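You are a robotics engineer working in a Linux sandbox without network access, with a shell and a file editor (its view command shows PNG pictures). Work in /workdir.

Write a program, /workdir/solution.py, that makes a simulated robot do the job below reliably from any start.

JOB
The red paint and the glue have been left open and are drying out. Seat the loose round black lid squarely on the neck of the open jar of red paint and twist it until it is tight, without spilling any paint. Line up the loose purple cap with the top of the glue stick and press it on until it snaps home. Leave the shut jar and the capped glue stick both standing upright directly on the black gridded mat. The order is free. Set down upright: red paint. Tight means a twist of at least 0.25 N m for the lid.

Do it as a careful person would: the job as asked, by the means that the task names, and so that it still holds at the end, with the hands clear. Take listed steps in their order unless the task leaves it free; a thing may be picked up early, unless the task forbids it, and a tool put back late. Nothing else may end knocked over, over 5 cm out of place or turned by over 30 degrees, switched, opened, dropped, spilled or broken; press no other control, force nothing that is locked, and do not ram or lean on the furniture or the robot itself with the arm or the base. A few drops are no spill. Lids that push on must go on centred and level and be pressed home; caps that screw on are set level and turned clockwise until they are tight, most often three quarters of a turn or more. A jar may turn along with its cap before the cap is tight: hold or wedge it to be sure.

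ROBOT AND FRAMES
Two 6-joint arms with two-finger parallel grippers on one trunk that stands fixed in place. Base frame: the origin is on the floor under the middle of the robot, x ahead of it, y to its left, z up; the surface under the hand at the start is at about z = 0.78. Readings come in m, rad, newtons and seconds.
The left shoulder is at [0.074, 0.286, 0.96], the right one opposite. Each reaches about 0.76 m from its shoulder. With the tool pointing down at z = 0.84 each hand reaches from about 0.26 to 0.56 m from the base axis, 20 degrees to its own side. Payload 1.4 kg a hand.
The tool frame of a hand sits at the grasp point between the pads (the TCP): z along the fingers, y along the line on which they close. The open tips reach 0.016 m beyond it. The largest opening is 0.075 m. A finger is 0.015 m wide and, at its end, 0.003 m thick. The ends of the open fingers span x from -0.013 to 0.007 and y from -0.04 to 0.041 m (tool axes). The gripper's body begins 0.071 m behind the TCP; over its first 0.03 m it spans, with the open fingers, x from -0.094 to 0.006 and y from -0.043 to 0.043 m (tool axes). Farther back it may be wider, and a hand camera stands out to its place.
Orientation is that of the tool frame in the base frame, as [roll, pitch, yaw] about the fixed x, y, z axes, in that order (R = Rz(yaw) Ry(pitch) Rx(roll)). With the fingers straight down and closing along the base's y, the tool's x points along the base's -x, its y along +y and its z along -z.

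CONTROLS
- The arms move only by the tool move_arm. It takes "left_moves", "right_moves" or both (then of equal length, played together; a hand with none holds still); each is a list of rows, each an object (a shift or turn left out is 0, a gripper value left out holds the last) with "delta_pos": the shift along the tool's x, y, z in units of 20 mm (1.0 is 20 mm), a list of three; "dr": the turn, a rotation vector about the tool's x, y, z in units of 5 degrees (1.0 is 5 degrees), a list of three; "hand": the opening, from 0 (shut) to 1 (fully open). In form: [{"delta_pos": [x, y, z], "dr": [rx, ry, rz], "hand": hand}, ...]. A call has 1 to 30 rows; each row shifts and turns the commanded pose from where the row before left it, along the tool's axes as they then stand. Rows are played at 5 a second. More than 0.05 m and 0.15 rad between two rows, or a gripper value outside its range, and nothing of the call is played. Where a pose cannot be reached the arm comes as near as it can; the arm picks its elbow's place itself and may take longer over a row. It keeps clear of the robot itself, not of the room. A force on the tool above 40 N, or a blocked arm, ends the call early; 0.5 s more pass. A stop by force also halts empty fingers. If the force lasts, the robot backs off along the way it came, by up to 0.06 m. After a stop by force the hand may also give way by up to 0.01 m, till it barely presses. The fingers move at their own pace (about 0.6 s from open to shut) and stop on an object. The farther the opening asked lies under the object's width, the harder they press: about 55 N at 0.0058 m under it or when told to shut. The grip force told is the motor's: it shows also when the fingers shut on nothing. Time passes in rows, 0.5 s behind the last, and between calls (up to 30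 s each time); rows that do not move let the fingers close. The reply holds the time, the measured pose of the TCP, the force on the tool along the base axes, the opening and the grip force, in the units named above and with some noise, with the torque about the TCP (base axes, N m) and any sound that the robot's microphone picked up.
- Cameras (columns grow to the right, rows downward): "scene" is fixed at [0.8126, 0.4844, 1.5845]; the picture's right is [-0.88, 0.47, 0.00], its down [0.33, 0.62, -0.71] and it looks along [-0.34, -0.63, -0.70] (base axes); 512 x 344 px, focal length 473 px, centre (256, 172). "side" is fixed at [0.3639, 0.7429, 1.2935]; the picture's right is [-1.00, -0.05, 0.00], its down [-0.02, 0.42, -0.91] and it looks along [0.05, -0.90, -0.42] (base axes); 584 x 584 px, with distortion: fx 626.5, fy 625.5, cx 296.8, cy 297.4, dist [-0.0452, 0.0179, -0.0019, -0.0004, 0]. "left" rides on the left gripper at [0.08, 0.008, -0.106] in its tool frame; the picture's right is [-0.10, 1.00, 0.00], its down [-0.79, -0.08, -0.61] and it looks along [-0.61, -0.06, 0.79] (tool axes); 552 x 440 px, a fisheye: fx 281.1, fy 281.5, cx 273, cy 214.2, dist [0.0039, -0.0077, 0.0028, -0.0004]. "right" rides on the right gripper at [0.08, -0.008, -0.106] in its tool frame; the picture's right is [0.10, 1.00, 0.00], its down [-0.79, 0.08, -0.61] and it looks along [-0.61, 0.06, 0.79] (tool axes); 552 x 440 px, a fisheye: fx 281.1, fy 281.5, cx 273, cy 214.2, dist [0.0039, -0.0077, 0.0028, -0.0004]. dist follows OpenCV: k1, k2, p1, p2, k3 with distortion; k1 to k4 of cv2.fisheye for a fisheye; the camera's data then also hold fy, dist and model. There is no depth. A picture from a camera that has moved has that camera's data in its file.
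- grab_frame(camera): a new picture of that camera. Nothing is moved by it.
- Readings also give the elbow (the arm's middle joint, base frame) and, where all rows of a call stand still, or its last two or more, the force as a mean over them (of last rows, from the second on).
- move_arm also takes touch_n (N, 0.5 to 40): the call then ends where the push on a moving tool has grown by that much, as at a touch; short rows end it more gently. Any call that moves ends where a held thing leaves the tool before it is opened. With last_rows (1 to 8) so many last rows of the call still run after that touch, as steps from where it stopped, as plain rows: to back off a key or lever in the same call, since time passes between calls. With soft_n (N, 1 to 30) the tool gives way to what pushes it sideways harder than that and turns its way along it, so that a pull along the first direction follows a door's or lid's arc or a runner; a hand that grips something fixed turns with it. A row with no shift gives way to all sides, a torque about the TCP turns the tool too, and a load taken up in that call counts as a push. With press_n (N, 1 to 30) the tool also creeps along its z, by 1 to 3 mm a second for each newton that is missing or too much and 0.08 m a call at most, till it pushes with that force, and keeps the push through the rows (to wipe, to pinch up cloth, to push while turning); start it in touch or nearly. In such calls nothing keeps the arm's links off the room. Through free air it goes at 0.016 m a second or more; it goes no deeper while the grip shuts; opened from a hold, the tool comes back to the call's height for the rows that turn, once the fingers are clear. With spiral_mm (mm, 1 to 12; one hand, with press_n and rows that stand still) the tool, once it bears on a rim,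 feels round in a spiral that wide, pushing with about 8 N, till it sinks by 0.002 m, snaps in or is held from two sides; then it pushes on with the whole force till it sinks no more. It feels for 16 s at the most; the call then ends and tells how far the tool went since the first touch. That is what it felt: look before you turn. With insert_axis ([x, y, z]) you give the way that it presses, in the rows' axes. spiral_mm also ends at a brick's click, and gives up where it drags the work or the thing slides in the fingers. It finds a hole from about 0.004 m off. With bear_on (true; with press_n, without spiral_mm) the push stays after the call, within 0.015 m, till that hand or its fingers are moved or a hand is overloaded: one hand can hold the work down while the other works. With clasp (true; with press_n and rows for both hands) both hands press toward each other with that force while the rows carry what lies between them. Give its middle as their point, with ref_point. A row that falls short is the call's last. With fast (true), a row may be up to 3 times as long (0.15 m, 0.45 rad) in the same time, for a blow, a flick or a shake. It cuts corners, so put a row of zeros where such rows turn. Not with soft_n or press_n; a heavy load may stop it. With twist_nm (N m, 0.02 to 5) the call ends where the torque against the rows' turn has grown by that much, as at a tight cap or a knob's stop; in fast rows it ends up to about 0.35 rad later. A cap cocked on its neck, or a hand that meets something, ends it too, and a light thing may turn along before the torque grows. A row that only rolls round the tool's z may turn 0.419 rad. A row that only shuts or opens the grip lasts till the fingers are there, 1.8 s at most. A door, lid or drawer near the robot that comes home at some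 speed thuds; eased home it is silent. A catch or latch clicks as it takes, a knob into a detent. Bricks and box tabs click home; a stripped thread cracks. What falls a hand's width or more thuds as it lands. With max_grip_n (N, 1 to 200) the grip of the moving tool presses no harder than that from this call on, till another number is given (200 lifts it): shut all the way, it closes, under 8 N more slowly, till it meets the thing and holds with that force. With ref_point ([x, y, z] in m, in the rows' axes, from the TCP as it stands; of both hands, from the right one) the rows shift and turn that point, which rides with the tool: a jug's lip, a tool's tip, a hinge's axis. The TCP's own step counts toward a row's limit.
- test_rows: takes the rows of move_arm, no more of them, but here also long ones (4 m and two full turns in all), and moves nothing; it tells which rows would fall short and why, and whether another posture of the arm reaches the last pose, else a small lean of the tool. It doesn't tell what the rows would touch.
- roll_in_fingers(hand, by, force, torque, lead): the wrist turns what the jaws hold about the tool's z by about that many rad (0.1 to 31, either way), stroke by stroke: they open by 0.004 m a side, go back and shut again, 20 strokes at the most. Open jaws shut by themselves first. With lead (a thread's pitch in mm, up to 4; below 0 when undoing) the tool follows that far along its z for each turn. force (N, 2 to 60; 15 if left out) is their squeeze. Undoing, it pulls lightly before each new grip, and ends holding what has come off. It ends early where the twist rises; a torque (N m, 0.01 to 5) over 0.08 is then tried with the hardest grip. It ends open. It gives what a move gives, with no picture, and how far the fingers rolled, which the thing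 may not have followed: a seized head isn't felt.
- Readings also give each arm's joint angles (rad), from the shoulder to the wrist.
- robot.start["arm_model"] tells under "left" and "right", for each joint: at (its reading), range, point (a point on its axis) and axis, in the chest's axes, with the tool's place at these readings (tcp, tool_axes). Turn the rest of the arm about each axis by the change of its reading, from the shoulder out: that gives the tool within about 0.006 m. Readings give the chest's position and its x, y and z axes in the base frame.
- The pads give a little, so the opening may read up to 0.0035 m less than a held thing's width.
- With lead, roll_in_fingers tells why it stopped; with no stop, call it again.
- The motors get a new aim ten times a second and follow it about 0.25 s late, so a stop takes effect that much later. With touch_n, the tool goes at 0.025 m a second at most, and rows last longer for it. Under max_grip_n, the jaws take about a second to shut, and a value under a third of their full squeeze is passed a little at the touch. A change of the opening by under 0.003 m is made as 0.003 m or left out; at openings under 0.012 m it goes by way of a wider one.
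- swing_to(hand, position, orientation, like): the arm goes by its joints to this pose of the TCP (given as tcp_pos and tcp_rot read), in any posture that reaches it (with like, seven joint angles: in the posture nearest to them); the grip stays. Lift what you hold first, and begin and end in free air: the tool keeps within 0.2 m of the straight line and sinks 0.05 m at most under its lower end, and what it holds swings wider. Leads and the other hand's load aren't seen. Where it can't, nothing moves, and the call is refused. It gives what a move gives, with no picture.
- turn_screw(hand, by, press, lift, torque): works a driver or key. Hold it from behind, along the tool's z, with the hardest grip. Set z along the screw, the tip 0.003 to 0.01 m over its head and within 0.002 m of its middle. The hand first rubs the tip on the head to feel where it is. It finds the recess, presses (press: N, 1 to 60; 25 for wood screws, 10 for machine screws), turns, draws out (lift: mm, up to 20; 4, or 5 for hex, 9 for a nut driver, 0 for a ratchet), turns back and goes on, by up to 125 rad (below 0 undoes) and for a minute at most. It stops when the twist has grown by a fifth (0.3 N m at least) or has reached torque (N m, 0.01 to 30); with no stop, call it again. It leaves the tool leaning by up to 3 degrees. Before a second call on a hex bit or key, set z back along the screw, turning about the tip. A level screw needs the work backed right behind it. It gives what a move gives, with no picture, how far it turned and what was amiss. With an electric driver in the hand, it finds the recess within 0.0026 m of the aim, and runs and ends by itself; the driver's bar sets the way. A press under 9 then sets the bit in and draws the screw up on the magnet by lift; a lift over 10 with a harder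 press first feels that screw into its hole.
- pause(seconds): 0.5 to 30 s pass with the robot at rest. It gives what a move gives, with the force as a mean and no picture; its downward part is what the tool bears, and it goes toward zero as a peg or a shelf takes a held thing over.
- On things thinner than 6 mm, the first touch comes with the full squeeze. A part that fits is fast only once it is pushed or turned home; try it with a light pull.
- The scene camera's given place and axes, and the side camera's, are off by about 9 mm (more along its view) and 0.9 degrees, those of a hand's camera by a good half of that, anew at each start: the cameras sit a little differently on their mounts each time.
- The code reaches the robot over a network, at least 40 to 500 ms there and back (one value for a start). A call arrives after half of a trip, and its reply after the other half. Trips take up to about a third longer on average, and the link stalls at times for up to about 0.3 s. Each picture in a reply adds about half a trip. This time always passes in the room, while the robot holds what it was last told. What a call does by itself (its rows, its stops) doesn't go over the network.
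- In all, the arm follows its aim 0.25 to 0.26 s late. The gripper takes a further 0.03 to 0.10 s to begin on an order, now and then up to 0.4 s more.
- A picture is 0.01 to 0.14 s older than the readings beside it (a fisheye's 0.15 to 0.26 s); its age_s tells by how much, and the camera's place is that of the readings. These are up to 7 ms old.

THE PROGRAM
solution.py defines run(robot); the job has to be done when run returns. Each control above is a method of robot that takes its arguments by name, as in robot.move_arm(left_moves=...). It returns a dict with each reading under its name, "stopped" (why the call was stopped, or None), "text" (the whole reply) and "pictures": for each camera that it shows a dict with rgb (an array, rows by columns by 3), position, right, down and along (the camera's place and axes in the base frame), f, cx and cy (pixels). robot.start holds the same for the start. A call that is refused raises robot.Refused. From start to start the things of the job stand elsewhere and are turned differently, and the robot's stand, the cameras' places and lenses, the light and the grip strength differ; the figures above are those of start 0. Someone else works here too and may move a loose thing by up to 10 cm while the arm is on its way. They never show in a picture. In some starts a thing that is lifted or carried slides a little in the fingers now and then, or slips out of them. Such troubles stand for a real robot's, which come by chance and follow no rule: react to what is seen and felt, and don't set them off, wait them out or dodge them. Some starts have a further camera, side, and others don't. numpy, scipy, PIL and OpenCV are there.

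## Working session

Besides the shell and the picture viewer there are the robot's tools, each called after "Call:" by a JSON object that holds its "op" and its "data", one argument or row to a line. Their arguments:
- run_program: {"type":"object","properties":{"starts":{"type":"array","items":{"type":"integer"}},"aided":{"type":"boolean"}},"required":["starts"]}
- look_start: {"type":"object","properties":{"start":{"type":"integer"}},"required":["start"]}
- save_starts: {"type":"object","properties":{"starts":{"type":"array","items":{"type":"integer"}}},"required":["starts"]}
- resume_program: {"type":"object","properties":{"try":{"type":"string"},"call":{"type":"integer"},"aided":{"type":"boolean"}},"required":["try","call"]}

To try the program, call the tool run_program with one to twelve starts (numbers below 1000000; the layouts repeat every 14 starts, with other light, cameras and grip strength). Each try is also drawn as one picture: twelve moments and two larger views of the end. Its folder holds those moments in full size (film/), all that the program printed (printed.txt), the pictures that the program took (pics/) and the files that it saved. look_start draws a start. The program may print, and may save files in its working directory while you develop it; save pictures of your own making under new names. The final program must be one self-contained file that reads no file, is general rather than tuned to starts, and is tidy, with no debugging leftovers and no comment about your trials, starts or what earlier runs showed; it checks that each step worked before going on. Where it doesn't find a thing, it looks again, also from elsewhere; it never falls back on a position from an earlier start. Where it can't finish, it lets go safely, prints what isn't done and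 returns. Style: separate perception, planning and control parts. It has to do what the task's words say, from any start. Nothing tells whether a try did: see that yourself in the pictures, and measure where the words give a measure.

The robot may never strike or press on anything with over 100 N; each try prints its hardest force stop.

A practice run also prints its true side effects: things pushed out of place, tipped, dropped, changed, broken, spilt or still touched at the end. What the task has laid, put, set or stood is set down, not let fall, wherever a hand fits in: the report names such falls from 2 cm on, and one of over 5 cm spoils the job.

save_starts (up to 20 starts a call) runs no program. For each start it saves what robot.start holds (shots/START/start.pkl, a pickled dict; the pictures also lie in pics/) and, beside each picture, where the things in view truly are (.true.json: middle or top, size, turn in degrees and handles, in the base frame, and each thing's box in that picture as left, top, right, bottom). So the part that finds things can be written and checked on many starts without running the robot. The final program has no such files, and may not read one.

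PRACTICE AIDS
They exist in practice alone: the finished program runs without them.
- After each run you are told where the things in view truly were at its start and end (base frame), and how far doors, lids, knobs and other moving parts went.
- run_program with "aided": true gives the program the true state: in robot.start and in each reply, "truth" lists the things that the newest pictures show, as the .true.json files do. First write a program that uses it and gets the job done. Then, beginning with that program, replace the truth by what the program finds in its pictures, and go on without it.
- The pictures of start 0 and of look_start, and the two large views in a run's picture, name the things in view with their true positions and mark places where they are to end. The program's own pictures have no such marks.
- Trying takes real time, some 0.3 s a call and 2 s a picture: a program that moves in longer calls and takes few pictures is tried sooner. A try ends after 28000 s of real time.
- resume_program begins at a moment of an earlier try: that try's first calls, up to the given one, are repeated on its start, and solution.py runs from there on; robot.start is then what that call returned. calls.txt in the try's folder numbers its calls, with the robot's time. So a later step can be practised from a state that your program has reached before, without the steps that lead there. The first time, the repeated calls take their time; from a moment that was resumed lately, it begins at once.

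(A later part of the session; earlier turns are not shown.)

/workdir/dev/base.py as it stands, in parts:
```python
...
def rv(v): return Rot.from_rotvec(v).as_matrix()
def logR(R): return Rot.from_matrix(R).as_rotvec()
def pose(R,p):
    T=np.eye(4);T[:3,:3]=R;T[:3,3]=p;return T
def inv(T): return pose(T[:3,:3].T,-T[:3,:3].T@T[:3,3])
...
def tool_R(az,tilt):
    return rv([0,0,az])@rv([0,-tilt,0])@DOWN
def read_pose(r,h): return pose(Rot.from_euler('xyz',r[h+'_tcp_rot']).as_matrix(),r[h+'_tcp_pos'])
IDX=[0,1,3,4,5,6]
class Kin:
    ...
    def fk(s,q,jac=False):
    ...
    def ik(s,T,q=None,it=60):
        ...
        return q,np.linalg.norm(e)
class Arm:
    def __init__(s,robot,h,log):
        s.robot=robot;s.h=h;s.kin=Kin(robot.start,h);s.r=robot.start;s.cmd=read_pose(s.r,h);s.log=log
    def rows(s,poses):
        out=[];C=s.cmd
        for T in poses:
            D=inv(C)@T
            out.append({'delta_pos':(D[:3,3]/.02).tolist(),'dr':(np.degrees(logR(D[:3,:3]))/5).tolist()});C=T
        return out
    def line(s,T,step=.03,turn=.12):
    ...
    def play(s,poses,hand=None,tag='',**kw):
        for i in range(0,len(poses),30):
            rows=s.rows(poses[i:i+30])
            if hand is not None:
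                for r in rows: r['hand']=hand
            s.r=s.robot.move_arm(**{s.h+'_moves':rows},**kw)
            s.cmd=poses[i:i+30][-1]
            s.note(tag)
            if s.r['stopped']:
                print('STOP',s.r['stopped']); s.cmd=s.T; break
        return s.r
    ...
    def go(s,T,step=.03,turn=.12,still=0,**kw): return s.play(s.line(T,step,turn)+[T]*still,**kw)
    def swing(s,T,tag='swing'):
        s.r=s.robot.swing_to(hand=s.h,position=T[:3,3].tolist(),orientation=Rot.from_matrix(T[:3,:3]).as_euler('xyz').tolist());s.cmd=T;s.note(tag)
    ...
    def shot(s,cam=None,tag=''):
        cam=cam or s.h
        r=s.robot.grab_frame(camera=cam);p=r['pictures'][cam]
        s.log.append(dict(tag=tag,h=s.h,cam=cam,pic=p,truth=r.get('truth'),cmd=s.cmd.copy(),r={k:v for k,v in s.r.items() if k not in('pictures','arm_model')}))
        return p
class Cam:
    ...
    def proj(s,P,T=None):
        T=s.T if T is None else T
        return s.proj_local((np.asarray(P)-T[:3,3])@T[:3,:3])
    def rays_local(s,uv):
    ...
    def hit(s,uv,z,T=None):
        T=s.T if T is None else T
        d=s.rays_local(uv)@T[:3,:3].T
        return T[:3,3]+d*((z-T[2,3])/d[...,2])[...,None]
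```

View /workdir/pics/z.png

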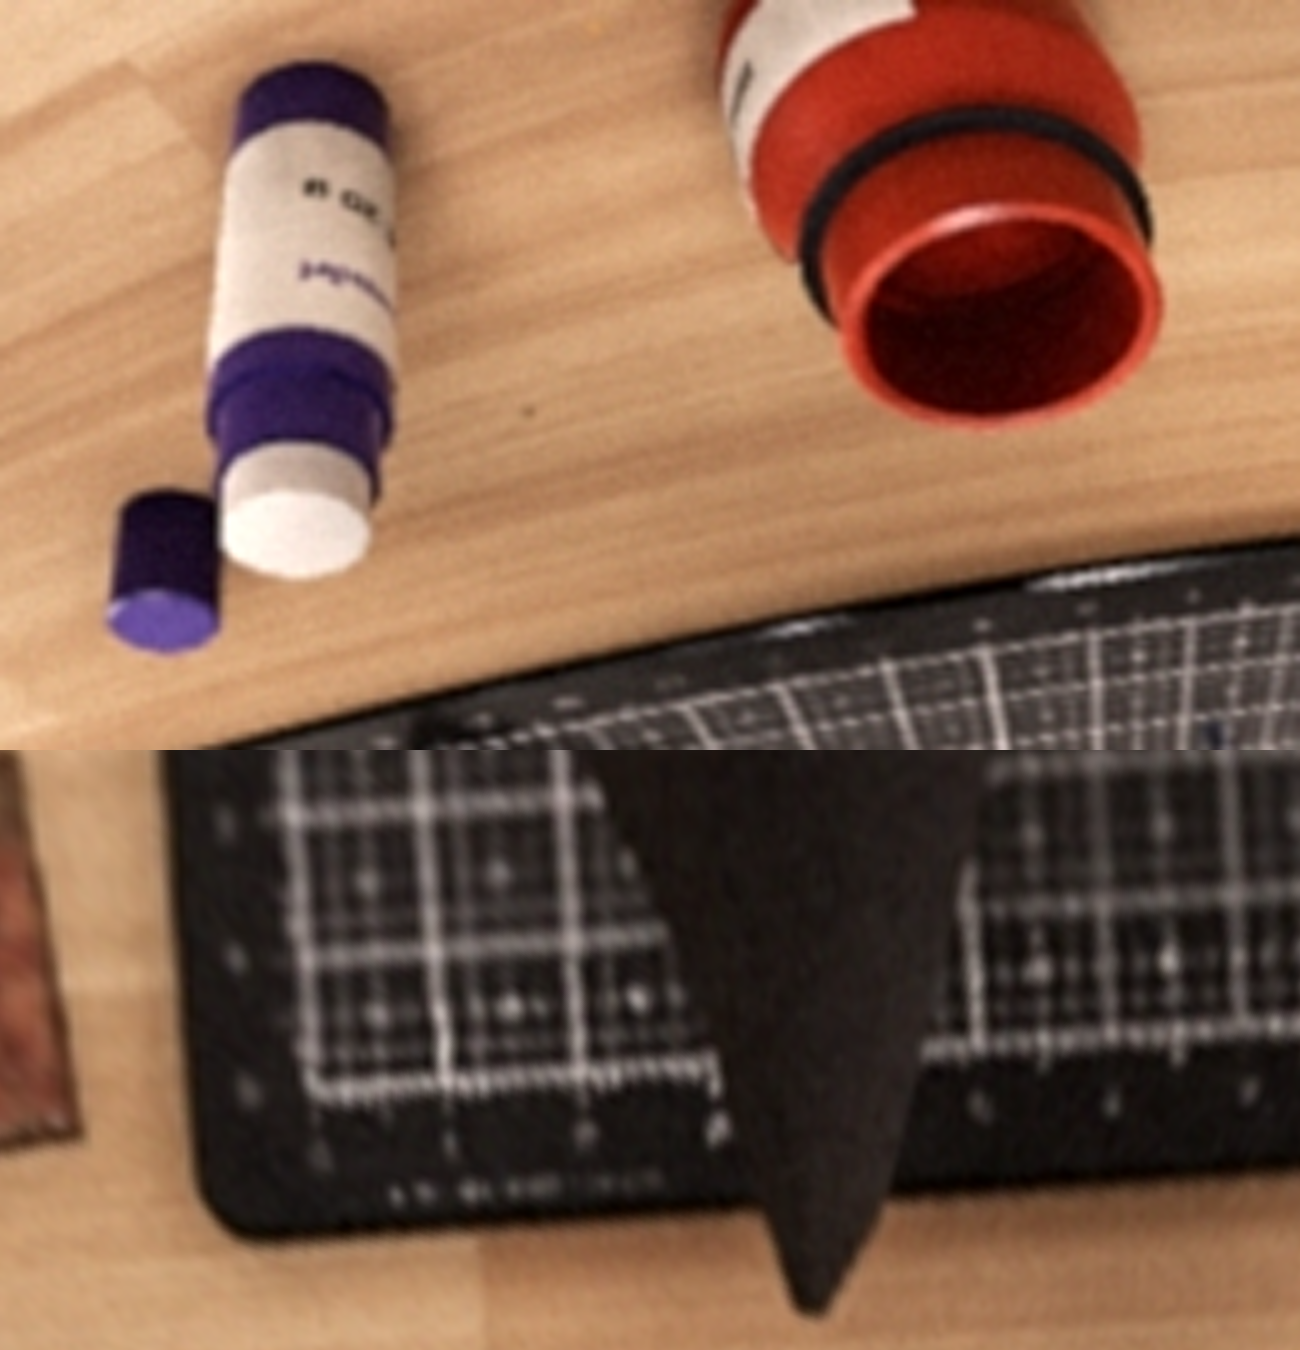

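```bash
cd /workdir/dev; cat > gt.py <<'E'
from base import *
from scipy.ndimage import map_coordinates
PITCH=.0254
def gray(c): return cv2.cvtColor(c.rgb,cv2.COLOR_RGB2GRAY).astype(np.float32)
def samp(im,uv): 
    sh=uv.shape[:-1];u=uv.reshape(-1,2)
    return map_coordinates(im,[u[:,1],u[:,0]],order=1,mode='nearest').reshape(sh)
def manhattan(c,T,mat):
    g=cv2.GaussianBlur(gray(c),(0,0),.7);gx=cv2.Scharr(g,-1,1,0)/32;gy=cv2.Scharr(g,-1,0,1)/32
    a,b,d=[cv2.GaussianBlur(m,(0,0),1.5) for m in(gx*gx,gx*gy,gy*gy)]
    coh=np.hypot(a-d,2*b)/(a+d+1e-6);ang=.5*np.arctan2(2*b,a-d)
    v,u=np.nonzero((coh>.8)&(gx*gx+gy*gy>9));uv=np.c_[u,v].astype(float)
    P=c.hit(uv,.786,T);r=c.rays_local(uv)
    ok=((r@T[:3,:3].T)[:,2]<-.2)&(np.abs(P[:,0]-mat[0])<.22)&(np.abs(P[:,1]-mat[1])<.3)
    uv=uv[ok];r=r[ok];an=ang[v,u][ok]
    t=np.c_[-np.sin(an),np.cos(an)]
    n=np.cross(r,c.rays_local(uv+t*.5));n/=np.linalg.norm(n,axis=1)[:,None]
    R=T[:3,:3].copy()
    for s in(.1,.07,.05,.04,.03,.02,.02,.02):
        N=n@R.T;k=np.argmin(np.abs(N[:,:2]),1);e=N[np.arange(len(N)),k];J=np.cross(N,np.eye(3)[k])
        w=1/(1+(e/s)**2)**2
        R=rv(-np.linalg.solve((J.T*w)@J+np.eye(3),(J.T*w)@e))@R
    return pose(R,T[:3,3])
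def grid_pts():
    P=[];D=[]
    for i in range(-6,7):
        for j in range(-9,9):
            for f in(.25,.5,.75): P.append([i,j+f,0]);D.append([0,1,0])
    for j in range(-9,10):
        for i in range(-6,6):
            for f in(.25,.5,.75): P.append([i+f,j,0]);D.append([1,0,0])
    return np.array(P)*PITCH,np.array(D,float)
GP,GD=grid_pts()
def ridge(c,T,mat,frac):
    g=gray(c);P=GP+[mat[0],mat[1],.786];N=np.cross(GD,[0,0,1.])
    uv=c.proj(P,T);t=c.proj(P+GD*.001,T)-uv;t/=np.linalg.norm(t,axis=1)[:,None];n=np.c_[-t[:,1],t[:,0]]
    pit=np.abs(((c.proj(P+N*.001,T)-uv)*n).sum(1))*25.4
    H,W=g.shape
    ok=(pit>5)&(uv[:,0]>8)&(uv[:,0]<W-8)&(uv[:,1]>8)&(uv[:,1]<H-8)
    P,uv,n,pit=P[ok],uv[ok],n[ok],pit[ok]
    g1=cv2.GaussianBlur(g,(0,0),.8);rid=g1-cv2.GaussianBlur(g,(0,0),2.5)
    s=np.linspace(-1,1,25);w=np.maximum(pit*frac,1.5)
    Q=uv[:,None]+n[:,None]*(s*w[:,None])[...,None]
    v=map_coordinates(rid,[Q[...,1],Q[...,0]],order=3,mode='nearest');k=v.argmax(1);ok=(k>0)&(k<24)&(v.max(1)>4)
    k=np.clip(k,1,23);i=np.arange(len(k));off=(v[i,k-1]-v[i,k+1])/(2*(v[i,k-1]-2*v[i,k]+v[i,k+1])-1e-9)
    d=(s[k]+off/12)*w
    ok&=samp(cv2.erode(g1,np.ones((7,7))),uv)<110
    return P[ok],(uv+n*d[:,None])[ok],n[ok],v.max(1)[ok]
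def upd(T,x): return pose(rv(x[3:])@T[:3,:3],T[:3,3]+x[:3])
def icp(c,T,mat,fracs=(.4,.3,.2,.15,.1,.1)):
    for f in fracs:
        P,m,n,v=ridge(c,T,mat,f)
        if len(P)<30: return T,0,9,None
        for _ in range(4):
            F=lambda x:((c.proj(P,upd(T,x))-m)*n).sum(1)
            e=F(np.zeros(6));J=np.array([(F(np.eye(6)[i]*1e-5)-e)/1e-5 for i in range(6)]).T
            w=1/(1+(e/(f*4))**2)**2
            H=(J.T*w)@J
            T=upd(T,-np.linalg.solve(H+np.eye(6)*1e2,(J.T*w)@e))
    return T,int((np.abs(e)<.5).sum()),np.median(np.abs(e)),np.linalg.inv(H)*.3**2
def register(c,mat,T0=None):
    T=manhattan(c,c.T if T0 is None else T0,mat)
    g=gray(c);rid=cv2.GaussianBlur(g,(0,0),.8)-cv2.GaussianBlur(g,(0,0),2.5);rid=np.clip(rid,-15,15)
    P=GP[::3]+[mat[0],mat[1],.786]
    ys=np.linspace(-.24,.24,40);ex=np.c_[np.full(40,mat[0]-.178),mat[1]+ys,np.full(40,.78)]
    xs=np.linspace(-.16,0,10)
    ey=np.r_[np.c_[mat[0]+xs,np.full(10,mat[1]-.254),np.full(10,.783)],np.c_[mat[0]+xs,np.full(10,mat[1]+.254),np.full(10,.783)]]
    E=np.r_[ex,ey];O=np.r_[np.tile([-.004,0,0],(40,1)),np.tile([0,-.004,0],(10,1)),np.tile([0,.004,0],(10,1))]
    D=np.stack(np.meshgrid(np.arange(-.024,.0241,.002),np.arange(-.024,.0241,.002),np.arange(-.018,.0181,.003)),-1).reshape(-1,3)
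    sc=samp(rid,c.proj(P[None]-D[:,None],T)).sum(1)+.3*(samp(g,c.proj(E+O-D[:,None],T))-samp(g,c.proj(E-O-D[:,None],T))).clip(0,80).sum(1)
    T=T.copy();T[:3,3]+=D[sc.argmax()]
    return icp(c,T,mat,(.25,.2,.15,.1,.1))
def matof(truth):
    for t in truth:
        if t['name']=='glass craft mat': return t.get('top',t.get('centre'))[:2]
if __name__=='__main__':
    import sys
    np.set_printoptions(precision=1,suppress=True,linewidth=200)
    for run in sys.argv[1:]:
        st,log=pickle.load(open(run+'/log.pkl','rb'));mat=matof(st['truth']);out=[]
        for e in log:
            if 'pic' not in e or e['cam'] not in('left','right'): continue
            c=Cam(e['pic']);T,n,md,C=register(c,mat);h=e['cam']
            tool=read_pose(e['r'],h);tt=T@inv(c.T)@tool
            print(h,np.array(e['r'][h+'_joint angles'])[IDX],n,round(md,2),'dcam',(T[:3,3]-c.T[:3,3])*1e3,'dtcp',(tt[:3,3]-tool[:3,3])*1e3,'rot',np.degrees(logR(T[:3,:3]@c.T[:3,:3].T)),'sd',None if C is None else np.sqrt(np.diag(C))[[2,3,4]]*[1e3,57,57])
            e['T']=T;e['n']=n;e['C']=C;out.append(e)
        pickle.dump((st,out),open('gt_'+os.path.basename(run)+'.pkl','wb'))
E
time python3 gt.py ../runs/003_start0 ../runs/003_start3
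```

```text
right [ 0.   0.2  1.6  1.3  1.6 -0. ] 461 0.21 dcam [ 6.6 -3.4 -3.2] dtcp [ 5.  -7.2 -4.6] rot [ 0.9  1.1 -4. ] sd [0.4 0.  0. ]
right [0.1 0.5 1.4 1.2 1.6 0.1] 517 0.17 dcam [ 6.1 -3.4 -3.8] dtcp [ 4.3 -7.7 -5.4] rot [ 0.7  1.1 -4. ] sd [0.2 0.  0. ]
right [0.5 0.6 1.2 1.4 1.6 0.2] 656 0.2 dcam [ 6.4 -2.2 -4.4] dtcp [ 6.1 -7.  -6. ] rot [ 0.1  1.3 -3.9] sd [0.2 0.  0. ]
right [0.7 0.7 1.  1.4 1.6 1.2] 396 0.22 dcam [ 9.3 -5.8 -6.5] dtcp [  4.3 -11.2  -8. ] rot [-0.1  1.2 -4.1] sd [0.3 0.  0. ]
right [0.7 0.9 0.7 1.5 1.6 0.1] 476 0.23 dcam [ 6.  -1.4 -6.4] dtcp [ 7.3 -6.4 -8.2] rot [-0.4  1.3 -4.1] sd [0.2 0.  0. ]
right [0.7 0.1 1.8 1.1 1.9 1.2] 579 0.22 dcam [ 6.3 -4.8 -3.9] dtcp [ 2.1 -9.3 -6.1] rot [ 1.1  0.7 -3.5] sd [0.3 0.  0. ]
right [0.7 0.  2.1 0.8 2.2 1.1] 511 0.26 dcam [ 6.8 -8.8 -2.2] dtcp [  3.6 -13.1  -5. ] rot [ 2.1  0.2 -2.8] sd [0.3 0.  0. ]
right [0.5 0.2 2.  0.5 2.2 1. ] 445 0.21 dcam [ 5.4 -7.8 -1.4] dtcp [  2.7 -11.   -4.4] rot [ 2.5 -0.1 -2.2] sd [0.2 0.  0. ]
right [ 0.8 -0.4  2.4  0.8  2.   0.8] 219 0.39 dcam [ 5.4 -5.2 -1.8] dtcp [  4.2 -10.3  -4.5] rot [ 1.6  1.3 -3.1] sd [0.7 0.  0.1]
right [ 0.9 -0.   2.1  1.3  2.   2. ] 153 0.3 dcam [-1.6 16.1  8.1] dtcp [-11.6  11.5   7.5] rot [ 0.3  0.1 -5.1] sd [1.2 0.1 0.1]
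right [0.8 0.  2.1 1.  1.3 1.6] 141 0.48 dcam [-15.8  -1.8  -3.5] dtcp [-16.8 -10.1  -1.5] rot [-2.3 -0.8 -4.7] sd [1.1 0.1 0.1]
right [ 0.6 -0.3  2.4  1.1  1.6  1.4] 87 0.59 dcam [-27.1  14.1 -26.3] dtcp [-23.9  13.1 -23.9] rot [ 0.9 -3.  -2.5] sd [1.9 0.1 0.2]
left [-0.   0.2  1.6  1.3  1.6 -0. ] 187 0.3 dcam [ 8.  32.6 24.6] dtcp [-0.3 25.4 19.8] rot [-1.2  3.9 -3.8] sd [1.4 0.1 0.1]
left [0.1 0.5 1.4 1.2 1.6 0.1] 210 0.36 dcam [-1.9 15.8 19. ] dtcp [-7.9 12.1 15.2] rot [-0.1  2.9 -2.7] sd [0.8 0.1 0.1]
left [0.5 0.6 1.2 1.4 1.6 0.2] 109 0.69 dcam [ 4.4 -0.9 -0.8] dtcp [-17.1 -19.   -5.2] rot [-5.7  8.5 -7. ] sd [0.7 0.1 0.1]
left [0.7 0.8 1.  1.4 1.6 1.2] 614 0.22 dcam [-4.5  3.2 -3.5] dtcp [-4.   2.7 -3.3] rot [ 1.1  0.3 -2. ] sd [0.2 0.  0. ]
left [0.7 0.9 0.7 1.5 1.6 0.2] 519 0.22 dcam [ 1.1  6.2 -2.7] dtcp [-0.6  6.4 -3.8] rot [ 1.2  0.  -1.9] sd [0.3 0.  0. ]
left [0.7 0.2 1.8 1.1 1.9 1.4] 107 0.54 dcam [14.9 23.2  7.2] dtcp [19.7 24.1 14.5] rot [ 2.9 -2.5 -1.7] sd [1.  0.1 0.1]
left [0.7 0.1 2.  0.9 2.3 1.4] 123 0.38 dcam [-26.5   6.2 -18.2] dtcp [-23.1   3.6 -12. ] rot [ 1.6 -2.2 -1.8] sd [1.  0.1 0.1]
left [0.5 0.2 2.1 0.6 2.3 1.1] 170 0.22 dcam [18.7  1.2 -3.3] dtcp [20.  -0.5 -3.7] rot [ 1.7  1.6 -1.3] sd [0.5 0.1 0.1]
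left [ 1.  -0.3  2.4  0.9  2.   1.1] 56 0.46 dcam [-25.2  -1.4  11.6] dtcp [-20.3  -0.8  25.2] rot [ 3.5 -6.  -1. ] sd [3.9 0.2 0.3]
left [ 1.  -0.   2.1  1.3  2.   2. ] 146 0.3 dcam [-6.2  1.9 -4.3] dtcp [-3.2  0.2 -3.4] rot [ 1.1  0.7 -2.2] sd [1.2 0.1 0.1]
left [0.9 0.  2.1 1.  1.3 1.6] 145 0.56 dcam [-27.2  24.2  11.7] dtcp [-20.3  20.4  13.5] rot [-0.4 -2.5 -3.9] sd [1.5 0.1 0.1]
left [ 0.7 -0.3  2.4  1.1  1.6  1.4] 143 0.4 dcam [47.4  4.5 -6.3] dtcp [51.8 -4.7 -6.8] rot [-1.  -0.1 -6.2] sd [1.3 0.1 0.1]
right [-0.   0.2  1.6  1.3  1.6 -0. ] 512 0.19 dcam [11.2  0.1 -1.4] dtcp [ 8.3  2.1 -3.3] rot [0.5 1.5 0.7] sd [0.3 0.  0. ]
right [0.1 0.5 1.4 1.2 1.6 0.1] 647 0.19 dcam [11.3 -0.6 -1.2] dtcp [ 8.2  0.7 -3.4] rot [0.2 1.6 0.7] sd [0.2 0.  0. ]
right [0.5 0.6 1.2 1.4 1.6 0.2] 550 0.21 dcam [11.6 26.9 -1.4] dtcp [ 8.3 26.3 -3.7] rot [-0.8  1.5  0.7] sd [0.2 0.  0. ]
right [0.7 0.7 1.  1.4 1.6 1.2] 546 0.17 dcam [13.  -6.6 -6.4] dtcp [11.5 -8.5 -6.8] rot [-1.4  1.   0.6] sd [0.2 0.  0. ]
right [0.7 0.9 0.7 1.5 1.6 0.1] 700 0.15 dcam [11.7  3.3 -3.5] dtcp [ 8.9  1.4 -6.1] rot [-1.4  1.2  0.5] sd [0.1 0.  0. ]
right [0.7 0.1 1.8 1.1 1.9 1.3] 633 0.21 dcam [ 9.8 -6.8 -3.1] dtcp [ 9.  -7.3 -3.8] rot [-1.6  1.4  1. ] sd [0.2 0.  0. ]
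right [0.7 0.  2.  0.9 2.2 1.3] 477 0.22 dcam [ 9.7 -9.2  0.5] dtcp [ 9.6 -8.9 -0.7] rot [-1.7  1.7  0.7] sd [0.2 0.  0. ]
right [0.5 0.2 2.1 0.5 2.3 1. ] 392 0.19 dcam [ 6.9 -7.2  1. ] dtcp [ 7.6 -5.8 -0.7] rot [-1.3  2.   1. ] sd [0.2 0.  0. ]
right [ 0.9 -0.4  2.4  0.8  2.   0.9] 239 0.34 dcam [11.  -6.9 -5.2] dtcp [10.7 -6.6 -6.1] rot [-2.   0.5  1. ] sd [0.6 0.  0.1]
right [ 0.9 -0.   2.1  1.3  2.   2.1] 251 0.24 dcam [ 8.3 -9.1 -2.1] dtcp [  8.7 -10.    0.1] rot [-1.8  0.9  0.7] sd [0.5 0.  0.1]
right [0.9 0.  2.1 1.  1.3 1.6] 293 0.34 dcam [  5.7  -4.2 -16. ] dtcp [  7.   -8.  -14.7] rot [-2.  -0.5  0.6] sd [0.8 0.  0.1]
right [ 0.6 -0.4  2.4  1.1  1.6  1.4] 98 0.35 dcam [ 12.1 -25.5  34.2] dtcp [ 18.9 -21.3  36.7] rot [ 0.2 -2.3  3.2] sd [1.5 0.1 0.2]
left [-0.   0.2  1.6  1.4  1.6 -0. ] 414 0.25 dcam [-3.7  1.2 -1.6] dtcp [1.9 4.6 2.5] rot [-0.  -2.9  2.5] sd [0.4 0.  0. ]
left [0.1 0.5 1.4 1.2 1.6 0.1] 498 0.25 dcam [-4.7 -0.9 -2.2] dtcp [0.9 2.2 2. ] rot [-0.3 -3.   2.6] sd [0.3 0.  0. ]
left [0.5 0.6 1.2 1.4 1.6 0.2] 517 0.22 dcam [-5.9 -3.2 -2.9] dtcp [ 0.1 -2.4  1.2] rot [-1.3 -2.5  2.4] sd [0.3 0.  0. ]
left [0.7 0.7 1.  1.4 1.6 1.2] 827 0.16 dcam [-4.6 -1.1  0.7] dtcp [-1.6 -0.4  3.1] rot [-1.4 -2.4  2.5] sd [0.1 0.  0. ]
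left [0.7 0.9 0.7 1.5 1.6 0.1] 657 0.15 dcam [-7.6 -4.2 -2.4] dtcp [-1.5 -3.9  1.3] rot [-1.5 -2.1  2.6] sd [0.2 0.  0. ]
left [0.7 0.2 1.8 1.1 1.9 1.3] 629 0.23 dcam [-5.8 -2.3  3.8] dtcp [-4.2 -2.2  6. ] rot [-2.4 -2.7  1.9] sd [0.3 0.  0. ]
left [0.7 0.1 2.  0.9 2.2 1.3] 454 0.23 dcam [-4.5 -5.   4.4] dtcp [-5.1 -3.   6.8] rot [-3.  -3.2  1.9] sd [0.3 0.  0. ]
left [0.5 0.2 2.  0.5 2.3 1. ] 409 0.14 dcam [-4.4 -4.7  4.7] dtcp [-5.1 -3.2  8. ] rot [-2.6 -3.8  1.3] sd [0.2 0.  0. ]
left [ 0.9 -0.4  2.4  0.8  2.   0.9] 270 0.37 dcam [-10.4  -7.3  -1.7] dtcp [-8.3 -4.9  4.1] rot [-3.2 -2.8  2.4] sd [0.7 0.  0.1]
left [ 0.9 -0.   2.1  1.3  2.   2. ] 287 0.21 dcam [-5.1 -6.2  3.5] dtcp [-5.  -6.7  2.6] rot [-2.9 -3.6  1.8] sd [0.5 0.1 0.1]
left [0.9 0.1 2.1 1.  1.3 1.6] 145 0.57 dcam [-27.4  11.4   4.7] dtcp [-14.6   7.5   9. ] rot [-2.2 -6.2  0.8] sd [1.  0.1 0.1]
left [ 0.6 -0.3  2.4  1.1  1.6  1.4] 123 0.34 dcam [-6.8  8.7 13.2] dtcp [ 6.6 13.9 25.3] rot [-0.3 -9.9  4.5] sd [1.7 0.1 0.2]
real	0m17.418s
user	0m17.201s
sys	0m2.431s
```

```bash
cd /workdir/dev; cat > a5.py <<'E'
from gt import *
import sys
from scipy.optimize import least_squares
np.set_printoptions(precision=2,suppress=True,linewidth=200)
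def grav(k,q):
    T,J,P=k.fk(q,True)
    pts=[(P[1]+P[2])/2,(P[2]+P[3])/2,P[3],P[5],(P[5]+T[:3,3])/2];m=[1.4,1.0,.4,.4,.7];own=[1,2,3,4,5]
    tau=np.zeros(6)
    for p,mm,o in zip(pts,m,own):
        for j in range(o+1): tau[j]+=J[3:,j]@np.cross(p-P[j],[0,0,-9.81*mm])
    return tau
for f in sys.argv[1:]:
    st,L=pickle.load(open(f,'rb'))
    for h in('left','right'):
        k=Kin(st,h);E=[e for e in L if e['cam']==h and e['n']>385 and np.abs(e['T'][:3,3]-e['pic']['position']).max()<.02]
        if len(E)<6: continue
        D=[]
        for e in E:
            tool=read_pose(e['r'],h);q=np.array(e['r'][h+'_joint angles'])[IDX];q,_=k.ik(tool,q)
            D.append((q,inv(tool)@Cam(e['pic']).T,e['T'],grav(k,q)))
        for name,use in(('off+mount',0),('+sag',1)):
            def res(x,raw=False):
                o=[]
                for q,M,T,tau in D:
                    C=k.fk(q+x[:6]+use*x[12:18]*tau)@M@pose(rv(x[9:12]),x[6:9])
                    o.append(np.r_[(C[:3,3]-T[:3,3])*1e3,np.degrees(logR(C[:3,:3]@T[:3,:3].T))])
                o=np.array(o)
                if raw: return o
                return np.r_[(o/[.5,.5,.5,.1,.1,.1]).ravel(),x[:6]/.04,x[6:9]/.004,x[9:12]/.008,x[12:]/.01]
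            x=least_squares(res,np.zeros(18)).x
            print(f,h,name,len(D),'off',np.degrees(x[:6]),'mount',x[6:9]*1e3,np.degrees(x[9:12]),'sag',x[12:]*1e3,'rms',res(x,True).std(0))
        print(res(x,True))
E
python3 a5.py gt_003_start0.pkl gt_003_start3.pkl
```

```text
gt_003_start0.pkl right off+mount 8 off [-0.7   0.61 -0.35  0.73 -0.55  2.94] mount [-7.61  1.04  6.84] [0.21 0.04 0.44] sag [0. 0. 0. 0. 0. 0.] rms [0.9  0.92 0.94 0.2  0.12 0.19]
gt_003_start0.pkl right +sag 8 off [-0.77  0.28 -5.94  0.94 -0.43  2.91] mount [-7.06  0.58  7.24] [0.18 0.14 0.5 ] sag [-0.    0.67 19.42 -4.3  17.    0.04] rms [0.87 0.94 0.61 0.1  0.1  0.14]
[[-1.49  0.56 -0.56 -0.08  0.09 -0.03]
 [-0.37 -0.43 -0.88  0.01  0.1   0.04]
 [ 0.5   0.36 -0.62  0.03  0.12 -0.05]
 [-1.23 -0.45 -0.25  0.08 -0.18  0.15]
 [ 1.01  0.5   0.42  0.22  0.09  0.14]
 [ 0.75 -1.28  0.62 -0.01 -0.11 -0.15]
 [-0.66  2.16  0.96 -0.11  0.08 -0.  ]
 [ 0.27  0.16  0.13 -0.1   0.03 -0.31]]
gt_003_start3.pkl left off+mount 8 off [ 0.91 -1.51  1.29 -2.21  0.02  3.02] mount [ 7.82 -1.32 -1.29] [-0.41  0.28 -0.16] sag [0. 0. 0. 0. 0. 0.] rms [1.81 1.74 3.02 0.17 0.1  0.19]
gt_003_start3.pkl left +sag 8 off [ 0.72 -2.86  7.49 -2.09  0.09  2.85] mount [ 6.53 -1.99 -1.54] [-0.52  0.21 -0.2 ] sag [ -0.     2.57 -21.94  22.13  14.32   0.34] rms [1.53 1.9  1.22 0.19 0.21 0.18]
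[[-0.66 -3.13 -0.54  0.05 -0.31 -0.08]
 [ 1.23 -1.85  0.89  0.05  0.1  -0.16]
 [ 1.61  1.7   1.81 -0.05  0.06  0.  ]
 [-1.39 -2.85  0.89  0.4   0.24 -0.08]
 [ 4.    1.86  1.16 -0.09  0.28 -0.19]
 [ 0.22 -0.45 -0.91  0.04 -0.27  0.37]
 [ 0.09  1.43 -1.66 -0.33 -0.14 -0.21]
 [ 0.57  0.32 -1.36 -0.07  0.19  0.12]]
gt_003_start3.pkl right off+mount 7 off [-0.56  1.1  -0.28  1.18  0.12 -1.17] mount [3.   7.88 7.63] [-0.31  0.38  0.15] sag [0. 0. 0. 0. 0. 0.] rms [0.93 0.94 1.4  0.26 0.14 0.19]
gt_003_start3.pkl right +sag 7 off [-0.58  1.24 -6.14  1.36  0.24 -1.16] mount [3.19 7.74 8.03] [-0.38  0.45  0.22] sag [-0.   -0.24 20.55 -8.27 15.88 -0.02] rms [0.96 0.94 0.95 0.22 0.11 0.14]
[[-0.2  -0.65 -0.16 -0.2   0.28 -0.03]
 [-0.64 -0.73 -1.65 -0.14  0.09  0.03]
 [ 0.04 -0.63 -0.66  0.17 -0.09  0.1 ]
 [-2.01  0.72 -0.47  0.49  0.05  0.16]
 [ 1.23 -0.7   1.05 -0.04 -0.01 -0.16]
 [-1.3   1.84  1.12 -0.08  0.01  0.06]
 [-0.13 -0.76  0.73 -0.06 -0.03 -0.29]]
```

```bash
cd /workdir/dev; python3 - <<'E'
s=open('base.py').read()
s=s.replace("class Arm:\n","""    def aik(s,T):
        if not hasattr(s,'Z'):
            s.qz=np.array([0,0,1.5,0,np.pi/2,0]);Tz,J,P=s.fk(s.qz,True);A=J[3:].T
            t=np.linalg.lstsq(np.c_[A[4],-A[5]],P[5]-P[4],rcond=None)[0];W=P[4]+A[4]*t[0]
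            s.Z=(Tz,A,P,W)
        Tz,A,P,W0=s.Z;D=T@inv(Tz);W=D[:3,:3]@W0+D[:3,3]
        az=np.arctan2(W[1]-P[0][1],W[0]-P[0][0]);Rz=rv([0,0,-az]);R=Rz@D[:3,:3];W=Rz@(W-P[0])+P[0]
        cx=lambda v:complex(v[0],-v[2])
        a5=np.cross(A[3],R@A[5])*np.sign(np.cross(A[3],A[5])@A[4])
        e5=cx(a5)/cx(A[4]);e5/=abs(e5)
        d=cx(W-P[1])-cx(W0-P[3])*e5;u=cx(P[2]-P[1]);f=cx(P[3]-P[2])
        c=(abs(d)**2-abs(u)**2-abs(f)**2)/(2*abs(u)*abs(f))
        if abs(c)>1: return None
        q3=np.arccos(c)-np.angle(f/u);q2=np.angle(d/(u+f*np.exp(1j*q3)));q4=np.angle(e5*np.exp(-1j*(q2+q3)))
        R=rv([0,-np.angle(e5),0])@R
        ang=lambda ax,a,b:np.arctan2(ax@np.cross(a,b),a@b)
        q5=ang(A[4],A[5],R@A[5]);q6=ang(A[5],A[4],rv(-q5*A[4])@R@A[4])
        return s.qz+[az*np.sign(A[0][2]),q2,q3,q4,q5,q6]
    def margin(s,q): return -9 if q is None else min((q-s.rng[:,0]).min(),(s.rng[:,1]-q).min())
class Arm:
""")
s=s.replace("    def swing(s","""    def goj(s,T,still=0,**kw):
        q0=s.kin.aik(s.cmd);q1=s.kin.aik(T)
        n=2
        while True:
            P=[s.kin.fk(q0+(q1-q0)*k/n) for k in range(1,n)]+[T]
            if all(np.linalg.norm(r['delta_pos'])<1.8 and np.linalg.norm(r['dr'])<1.5 for r in s.rows(P)): break
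            n+=1
        return s.play(P+[T]*still,**kw)
    def swing(s""")
s=s.replace("            if s.r['stopped']:\n","            if 'reach' in s.r['text']: print('SHORT',[l for l in s.r['text'].split('\\n') if 'reach' in l])\n            if s.r['stopped']:\n")
open('base.py','w').write(s)
E
cat > a6.py <<'E'
from base import *
np.set_printoptions(precision=3,suppress=True,linewidth=200)
st=pickle.load(open('../shots/0/start.pkl','rb'))
rng=np.random.default_rng(0)
for h in('left','right'):
    k=Kin(st,h);m=0
    for i in range(200):
        q=np.array([.4,.6,1.3,.7,1.57,0])+rng.uniform(-1,1,6)*[.7,.5,.6,.7,1,1.9]
        m=max(m,np.abs(k.aik(k.fk(q))-q).max())
    print(h,m)
print(k.Z[1],k.Z[2],k.Z[3])
# reach map: right arm, az = radial, margin vs radius and tilt, z=.85
for z in(.80,.85,.89):
  print('z',z)
  for t in(-30,-15,0,10,20,30,40,50,60):
    print(t,' '.join('%5.2f'%max(-1,k.margin(k.aik(pose(tool_R(0,np.radians(t)),[.06+r,-.3,z])))) for r in np.arange(.2,.74,.04)))
print(np.arange(.2,.74,.04))
E
python3 a6.py
```

```text
left 0.00040579155818265544
right 0.00020135528028175642
[[ 0.     0.     1.   ]
 [-0.     1.     0.   ]
 [-0.     1.    -0.   ]
 [-0.     1.     0.   ]
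 [ 0.071  0.    -0.997]
 [ 0.997  0.     0.071]] [[ 0.06  -0.3    0.919]
 [ 0.08  -0.3    0.96 ]
 [ 0.08  -0.3    1.224]
 [ 0.32  -0.3    1.301]
 [ 0.391 -0.3    1.346]
 [ 0.429 -0.3    1.309]] [ 0.394 -0.3    1.306]
z 0.8
-30  0.48  0.38  0.26  0.11 -0.11 -1.00 -1.00 -1.00 -1.00 -1.00 -1.00 -1.00 -1.00 -1.00
-15  0.74  0.66  0.57  0.47  0.34  0.16 -1.00 -1.00 -1.00 -1.00 -1.00 -1.00 -1.00 -1.00
0  0.63  0.80  0.89  0.82  0.73  0.61  0.47  0.20 -1.00 -1.00 -1.00 -1.00 -1.00 -1.00
10  0.47  0.63  0.79  0.98  0.98  0.89  0.78  0.64  0.39 -1.00 -1.00 -1.00 -1.00 -1.00
20  0.30  0.45  0.61  0.78  0.96  1.15  1.09  0.98  0.83  0.60 -1.00 -1.00 -1.00 -1.00
30  0.14  0.28  0.43  0.59  0.76  0.94  1.14  1.30  1.19  1.05  0.66 -1.00 -1.00 -1.00
40 -0.02  0.11  0.26  0.41  0.57  0.75  0.93  1.13  1.34  1.21  1.05  0.68 -1.00 -1.00
50 -0.19 -0.06  0.09  0.25  0.41  0.58  0.75  0.94  1.14  1.27  1.14  0.99  0.62 -1.00
60 -1.00 -0.20 -0.04  0.11  0.28  0.44  0.61  0.76  0.87  0.97  1.09  1.04  0.88  0.40
z 0.85
-30  0.32  0.23  0.12 -0.02 -0.25 -1.00 -1.00 -1.00 -1.00 -1.00 -1.00 -1.00 -1.00 -1.00
-15  0.54  0.48  0.41  0.31  0.19 -0.00 -1.00 -1.00 -1.00 -1.00 -1.00 -1.00 -1.00 -1.00
0  0.72  0.74  0.70  0.64  0.56  0.46  0.31 -1.00 -1.00 -1.00 -1.00 -1.00 -1.00 -1.00
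10  0.58  0.72  0.88  0.87  0.81  0.73  0.63  0.48 -1.00 -1.00 -1.00 -1.00 -1.00 -1.00
20  0.43  0.56  0.71  0.87  1.04  1.00  0.92  0.82  0.68  0.26 -1.00 -1.00 -1.00 -1.00
30  0.28  0.40  0.53  0.68  0.84  1.02  1.21  1.14  1.03  0.89  0.45 -1.00 -1.00 -1.00
40  0.13  0.23  0.35  0.49  0.65  0.81  0.99  1.18  1.37  1.26  1.05  0.53 -1.00 -1.00
50 -0.01  0.06  0.18  0.32  0.47  0.63  0.80  0.98  1.18  1.38  1.24  1.05  0.51 -1.00
60 -0.14 -0.10  0.01  0.15  0.31  0.47  0.63  0.81  1.00  1.12  1.23  1.15  0.98  0.24
z 0.89
-30  0.18  0.10 -0.00 -0.14 -0.41 -1.00 -1.00 -1.00 -1.00 -1.00 -1.00 -1.00 -1.00 -1.00
-15  0.38  0.34  0.27  0.18  0.06 -0.17 -1.00 -1.00 -1.00 -1.00 -1.00 -1.00 -1.00 -1.00
0  0.59  0.58  0.55  0.50  0.42  0.32  0.15 -1.00 -1.00 -1.00 -1.00 -1.00 -1.00 -1.00
10  0.69  0.74  0.74  0.71  0.66  0.59  0.49  0.32 -1.00 -1.00 -1.00 -1.00 -1.00 -1.00
20  0.55  0.67  0.81  0.93  0.90  0.85  0.78  0.68  0.53 -1.00 -1.00 -1.00 -1.00 -1.00
30  0.42  0.51  0.64  0.77  0.93  1.10  1.07  1.00  0.90  0.75 -1.00 -1.00 -1.00 -1.00
40  0.28  0.36  0.46  0.59  0.73  0.89  1.07  1.26  1.23  1.13  0.95 -1.00 -1.00 -1.00
50  0.14  0.20  0.29  0.41  0.55  0.70  0.86  1.04  1.24  1.45  1.30  0.97 -1.00 -1.00
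60  0.01  0.04  0.12  0.24  0.37  0.52  0.68  0.85  1.04  1.24  1.35  1.22  0.94 -1.00
[0.2  0.24 0.28 0.32 0.36 0.4  0.44 0.48 0.52 0.56 0.6  0.64 0.68 0.72]
```

```bash
cd /workdir/dev; cat > e3.py <<'E'
def run(robot):
    log=[]
    th={t['name']:t for t in robot.start['truth']}
    A={h:Arm(robot,h,log) for h in('left','right')}
    D=np.radians
    A['left'].goj(pose(tool_R(0,0),[.35,.35,1.0]))
    A['right'].goj(pose(tool_R(0,0),[.35,-.35,1.0]))
    for h,sg in(('right',-1),('left',1)):
        a=A[h]
        a.goj(pose(tool_R(0,D(-15)),[.30,.3*sg,.9]),still=2)
        for g in(1,.6,.3,0,1):
            a.go(a.cmd,hand=g,still=2);a.shot(tag='fing')
        a.goj(pose(tool_R(0,0),[.35,.3*sg,1.0]))
        b=np.array([.06,.3*sg])
        for name,top in(('brick red paint jar',.838),('glue stick',.86),('glue stick cap',.806),('lid',.793)):
            p=np.array(th[name]['centre'][:2]);az=np.arctan2(*(p-b)[::-1]);r=np.linalg.norm(p-b)
            for daz,t,up in((0,10,.04),(-az*.8,20,.06),(0,35,.05)):
                u=np.array([np.cos(az+daz),np.sin(az+daz)])
                T=pose(tool_R(az+daz,D(t)),np.r_[p+u*(.025+t*.0005),max(top+up,.895)])
                q=a.kin.aik(T)
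                if a.kin.margin(q)<.1 or r>.5: continue
                a.goj(pose(a.cmd[:3,:3],np.r_[a.cmd[:2,3],.93])) if a.kin.margin(a.kin.aik(pose(a.cmd[:3,:3],np.r_[a.cmd[:2,3],.93])))>.05 else 0
                U=T.copy();U[2,3]=.93
                if a.kin.margin(a.kin.aik(U))<.05: continue
                a.goj(U);a.go(T,still=2,tag='pose');a.shot(tag=name)
        a.goj(pose(tool_R(0,D(20)),np.r_[a.cmd[:2,3],.95]))
        T=pose(tool_R(D(-20*sg),D(20)),[.45,.2*sg,.95]);a.goj(T,still=2,tag='pose')
        q=a.kin.aik(T)
        if h=='right':
          for j in range(6):
            for d in [.01]*4+[-.01]*8+[.01]*4:
                q[j]+=d*(.5 if j<3 else 1.5)
                a.go(a.kin.fk(q),tag=f'j{j}')
        a.goj(pose(tool_R(0,0),[.35,.35*sg,1.0]))
    A['right'].goj(pose(tool_R(D(0),D(20)),[.42,-.08,.99]),still=1)
    A['left'].goj(pose(tool_R(D(-90),D(50)),[.40,.08,1.02]),still=2)
    A['left'].shot(tag='other');A['left'].shot('side')
    A['right'].goj(pose(tool_R(D(0),D(20)),[.42,-.08,.99]),hand=0,still=3)
    A['left'].shot(tag='other')
    pickle.dump((robot.start,log),open('log.pkl','wb'))
E
cat base.py e3.py > ../solution.py
```

```text
(no output)
```

Call:
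{"op": "run_program", "data": {
  "starts": [2],
  "aided": true
}}

```text
start 2: the program ran to its end; ended at 185 s after 194 calls; force stops 0; side effects: none; picture: runs/004_start2/film.png
truly, at the start (base frame, m): brick red paint jar middle [0.353, 0.047, 0.809], turned -171.0 degrees; glass craft mat top [0.695, -0.05, 0.786], turned -90.0 degrees; glue stick middle [0.423, -0.16, 0.82], turned 68.0 degrees; glue stick cap middle [0.43, -0.2, 0.793], turned -90.0 degrees; lid middle [0.43, 0.15, 0.786], turned -90.0 degrees; brown crayon twist knob middle [0.547, -0.194, 0.794], turned to 1260.0 degrees (shut 0.0, open 1260.0); brown crayon middle [0.579, -0.154, 0.794], turned -129.0 degrees; brown crayon stick middle [0.613, -0.112, 0.794], slid to 0.028 (shut 0.0, open 0.028); wet paste panel middle [0.57, -0.375, 0.782], turned -96.0 degrees; glazed brick panel middle [0.575, 0.28, 0.782], turned -85.0 degrees; brown crayon cap middle [0.68, -0.24, 0.806], turned -90.0 degrees
truly, at the end (base frame, m): brick red paint jar middle [0.353, 0.047, 0.809], turned -171.0 degrees; glass craft mat top [0.695, -0.05, 0.786], turned -90.0 degrees; glue stick middle [0.423, -0.16, 0.82], turned 68.0 degrees; glue stick cap middle [0.43, -0.2, 0.793], turned -90.0 degrees; lid middle [0.43, 0.15, 0.786], turned -90.0 degrees; brown crayon twist knob middle [0.547, -0.194, 0.794], turned to 1260.0 degrees (shut 0.0, open 1260.0); brown crayon middle [0.579, -0.154, 0.794], turned -129.0 degrees; brown crayon stick middle [0.613, -0.112, 0.794], slid to 0.028 (shut 0.0, open 0.028); glazed brick panel middle [0.575, 0.28, 0.782], turned -85.0 degrees; glass craft mat middle [0.695, -0.05, 0.783], turned -90.0 degrees; brown crayon cap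 middle [0.68, -0.24, 0.806], turned -90.0 degrees; ruined brick wall panel middle [0.713, -0.095, 0.79], turned -104.0 degrees; wet paste panel middle [0.57, -0.375, 0.782], turned -96.0 degrees; backing board middle [0.67, 0.295, 0.781], turned -94.0 degrees; blank grey board middle [0.565, 0.43, 0.781], turned -93.0 degrees
truly, parts that move: brown crayon twist knob turns from 0 (shut) to 1260 (open) degrees: 1260 at the start, 1260 to 1260 on the way, 1260 at the end; brown crayon stick slides from 0 (shut) to 28 (open) mm: 28 at the start, 28 to 28 on the way, 28 at the end; heat tool switch slides from 0 (shut) to 14 (open) mm: -0 at the start, -0 to -0 on the way, -0 at the end; white crayon twist knob turns from 0 (shut) to 1260 (open) degrees: 630 at the start, 630 to 630 on the way, 630 at the end; black crayon twist knob turns from 0 (shut) to 1260 (open) degrees: 630 at the start, 630 to 630 on the way, 630 at the end
```

```bash
cd /workdir/dev; cat > a7.py <<'E'
from base import *
import sys
np.set_printoptions(precision=0,suppress=True,linewidth=200)
st,log=pickle.load(open(sys.argv[1]+'/log.pkl','rb'))
K={h:Kin(st,h) for h in('left','right')}
for e in log:
    if 'pic' in e or e['tag']!='pose' or e['h']!='right': continue
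    h=e['h'];r=e['r'];T=read_pose(r,h)
    print('pos err',(T[:3,3]-e['cmd'][:3,3])*1e3,'q-qc',(K[h].aik(T)-K[h].aik(e['cmd']))*1e3)
for j in range(6):
    E=[e for e in log if e['tag']==f'j{j}']
    o=np.array([K['right'].aik(read_pose(e['r'],'right')) for e in E])*1e3;c=np.array([K['right'].aik(e['cmd']) for e in E])*1e3
    print(j,'cmd',c[:,j]-c[-1,j]);print(' meas',o[:,j]-c[-1,j]); print('   others range',np.ptp(o,axis=0),'end',o[-1]-c[-1])
f=[e['pic']['rgb'][130:400,60:500] for e in log if 'pic' in e and e['tag']=='fing'][:4]
o=[e['pic']['rgb'] for e in log if 'pic' in e and e['tag']=='other']
side=[e['pic']['rgb'] for e in log if e.get('cam')=='side'][0]
W=np.zeros((720,1760,3),np.uint8);W[:270]=np.hstack(f);W[280:720,:1104]=np.hstack(o);s=side[:440,:650];W[280:280+s.shape[0],1110:1110+s.shape[1]]=s
cv2.imwrite('../pics/z.png',W[...,::-1])
E
python3 a7.py ../runs/004_start2
```

```text
pos err [-1. -2. -6.] q-qc [ -1.  18. -10.  13.  -3.   3.]
pos err [-3. -0. -7.] q-qc [ 2. 13.  2.  3. -6. -5.]
pos err [2. 1. 8.] q-qc [ -2.  -9. -13.  10.   2.   2.]
pos err [2. 0. 7.] q-qc [  0.  -7. -15.  11.   1.  -5.]
pos err [-1.  1. -3.] q-qc [ 2. 11. -7.  7. -4. -4.]
pos err [ 1. -1.  5.] q-qc [-1. -9. -5.  7.  9.  8.]
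pos err [1. 2. 6.] q-qc [  4.  -8. -11.   8.   2.   2.]
pos err [1. 2. 5.] q-qc [ 1. -7. -8.  5. -8. -4.]
pos err [ 2. -1.  6.] q-qc [ -2.  -9. -11.  10.   4.   1.]
pos err [-0.  1. -2.] q-qc [ 3.  8. -5.  4.  3.  6.]
0 cmd [  5.  10.  15.  20.  15.  10.   5.   0.  -5. -10. -15. -20. -15. -10.  -5.   0.]
 meas [  7.   7.  11.  18.  15.  12.  10.   5.  -1.  -6. -12. -18. -15. -13. -10.  -7.]
   others range [36.  2.  3.  3.  3.  6.] end [-7.  9. -6.  6.  1.  1.]
1 cmd [  5.  10.  15.  20.  15.  10.   5.   0.  -5. -10. -15. -20. -15. -10.  -5.   0.]
 meas [10.  8. 10. 10. 12. 10. 10. 10. 11.  6.  7. -5. -6. -4. -5. -4.]
   others range [ 6. 18.  5.  7.  4.  3.] end [-2. -4. -2.  1. -0.  2.]
2 cmd [  5.  10.  15.  20.  15.  10.   5.   0.  -5. -10. -15. -20. -15. -10.  -5.   0.]
 meas [ -2.   8.   8.  14.  16.  12.   5.   4.   2. -11. -16. -19. -17. -17. -15. -10.]
   others range [ 3.  4. 34.  7.  3.  2.] end [ -0.  -2. -10.   2.   2.   2.]
3 cmd [ 15.  30.  45.  60.  45.  30.  15.  -0. -15. -30. -45. -60. -45. -30. -15.   0.]
 meas [ 11.  27.  46.  52.  55.  38.  27.  10. -12. -17. -37. -49. -47. -36. -18.   1.]
   others range [  5.   3.  10. 104.   5.   4.] end [-2. -0. -3.  1. -1. -0.]
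4 cmd [ 15.  30.  45.  60.  45.  30.  15.   0. -15. -30. -45. -60. -45. -30. -15.   0.]
 meas [ 11.  28.  41.  56.  47.  35.  16.  -0. -10. -28. -42. -58. -51. -36. -20.  -7.]
   others range [  4.   3.   5.   6. 114.   4.] end [-3. -1. -2.  7. -7.  0.]
5 cmd [ 15.  30.  45.  60.  45.  30.  15.  -0. -15. -30. -45. -60. -45. -30. -15.   0.]
 meas [  5.  22.  39.  55.  47.  36.  23.   8. -13. -23. -33. -56. -50. -37. -20.  -6.]
   others range [  3.   2.   9.   7.   9. 111.] end [ -1.   0. -10.  10.   2.  -6.]
```

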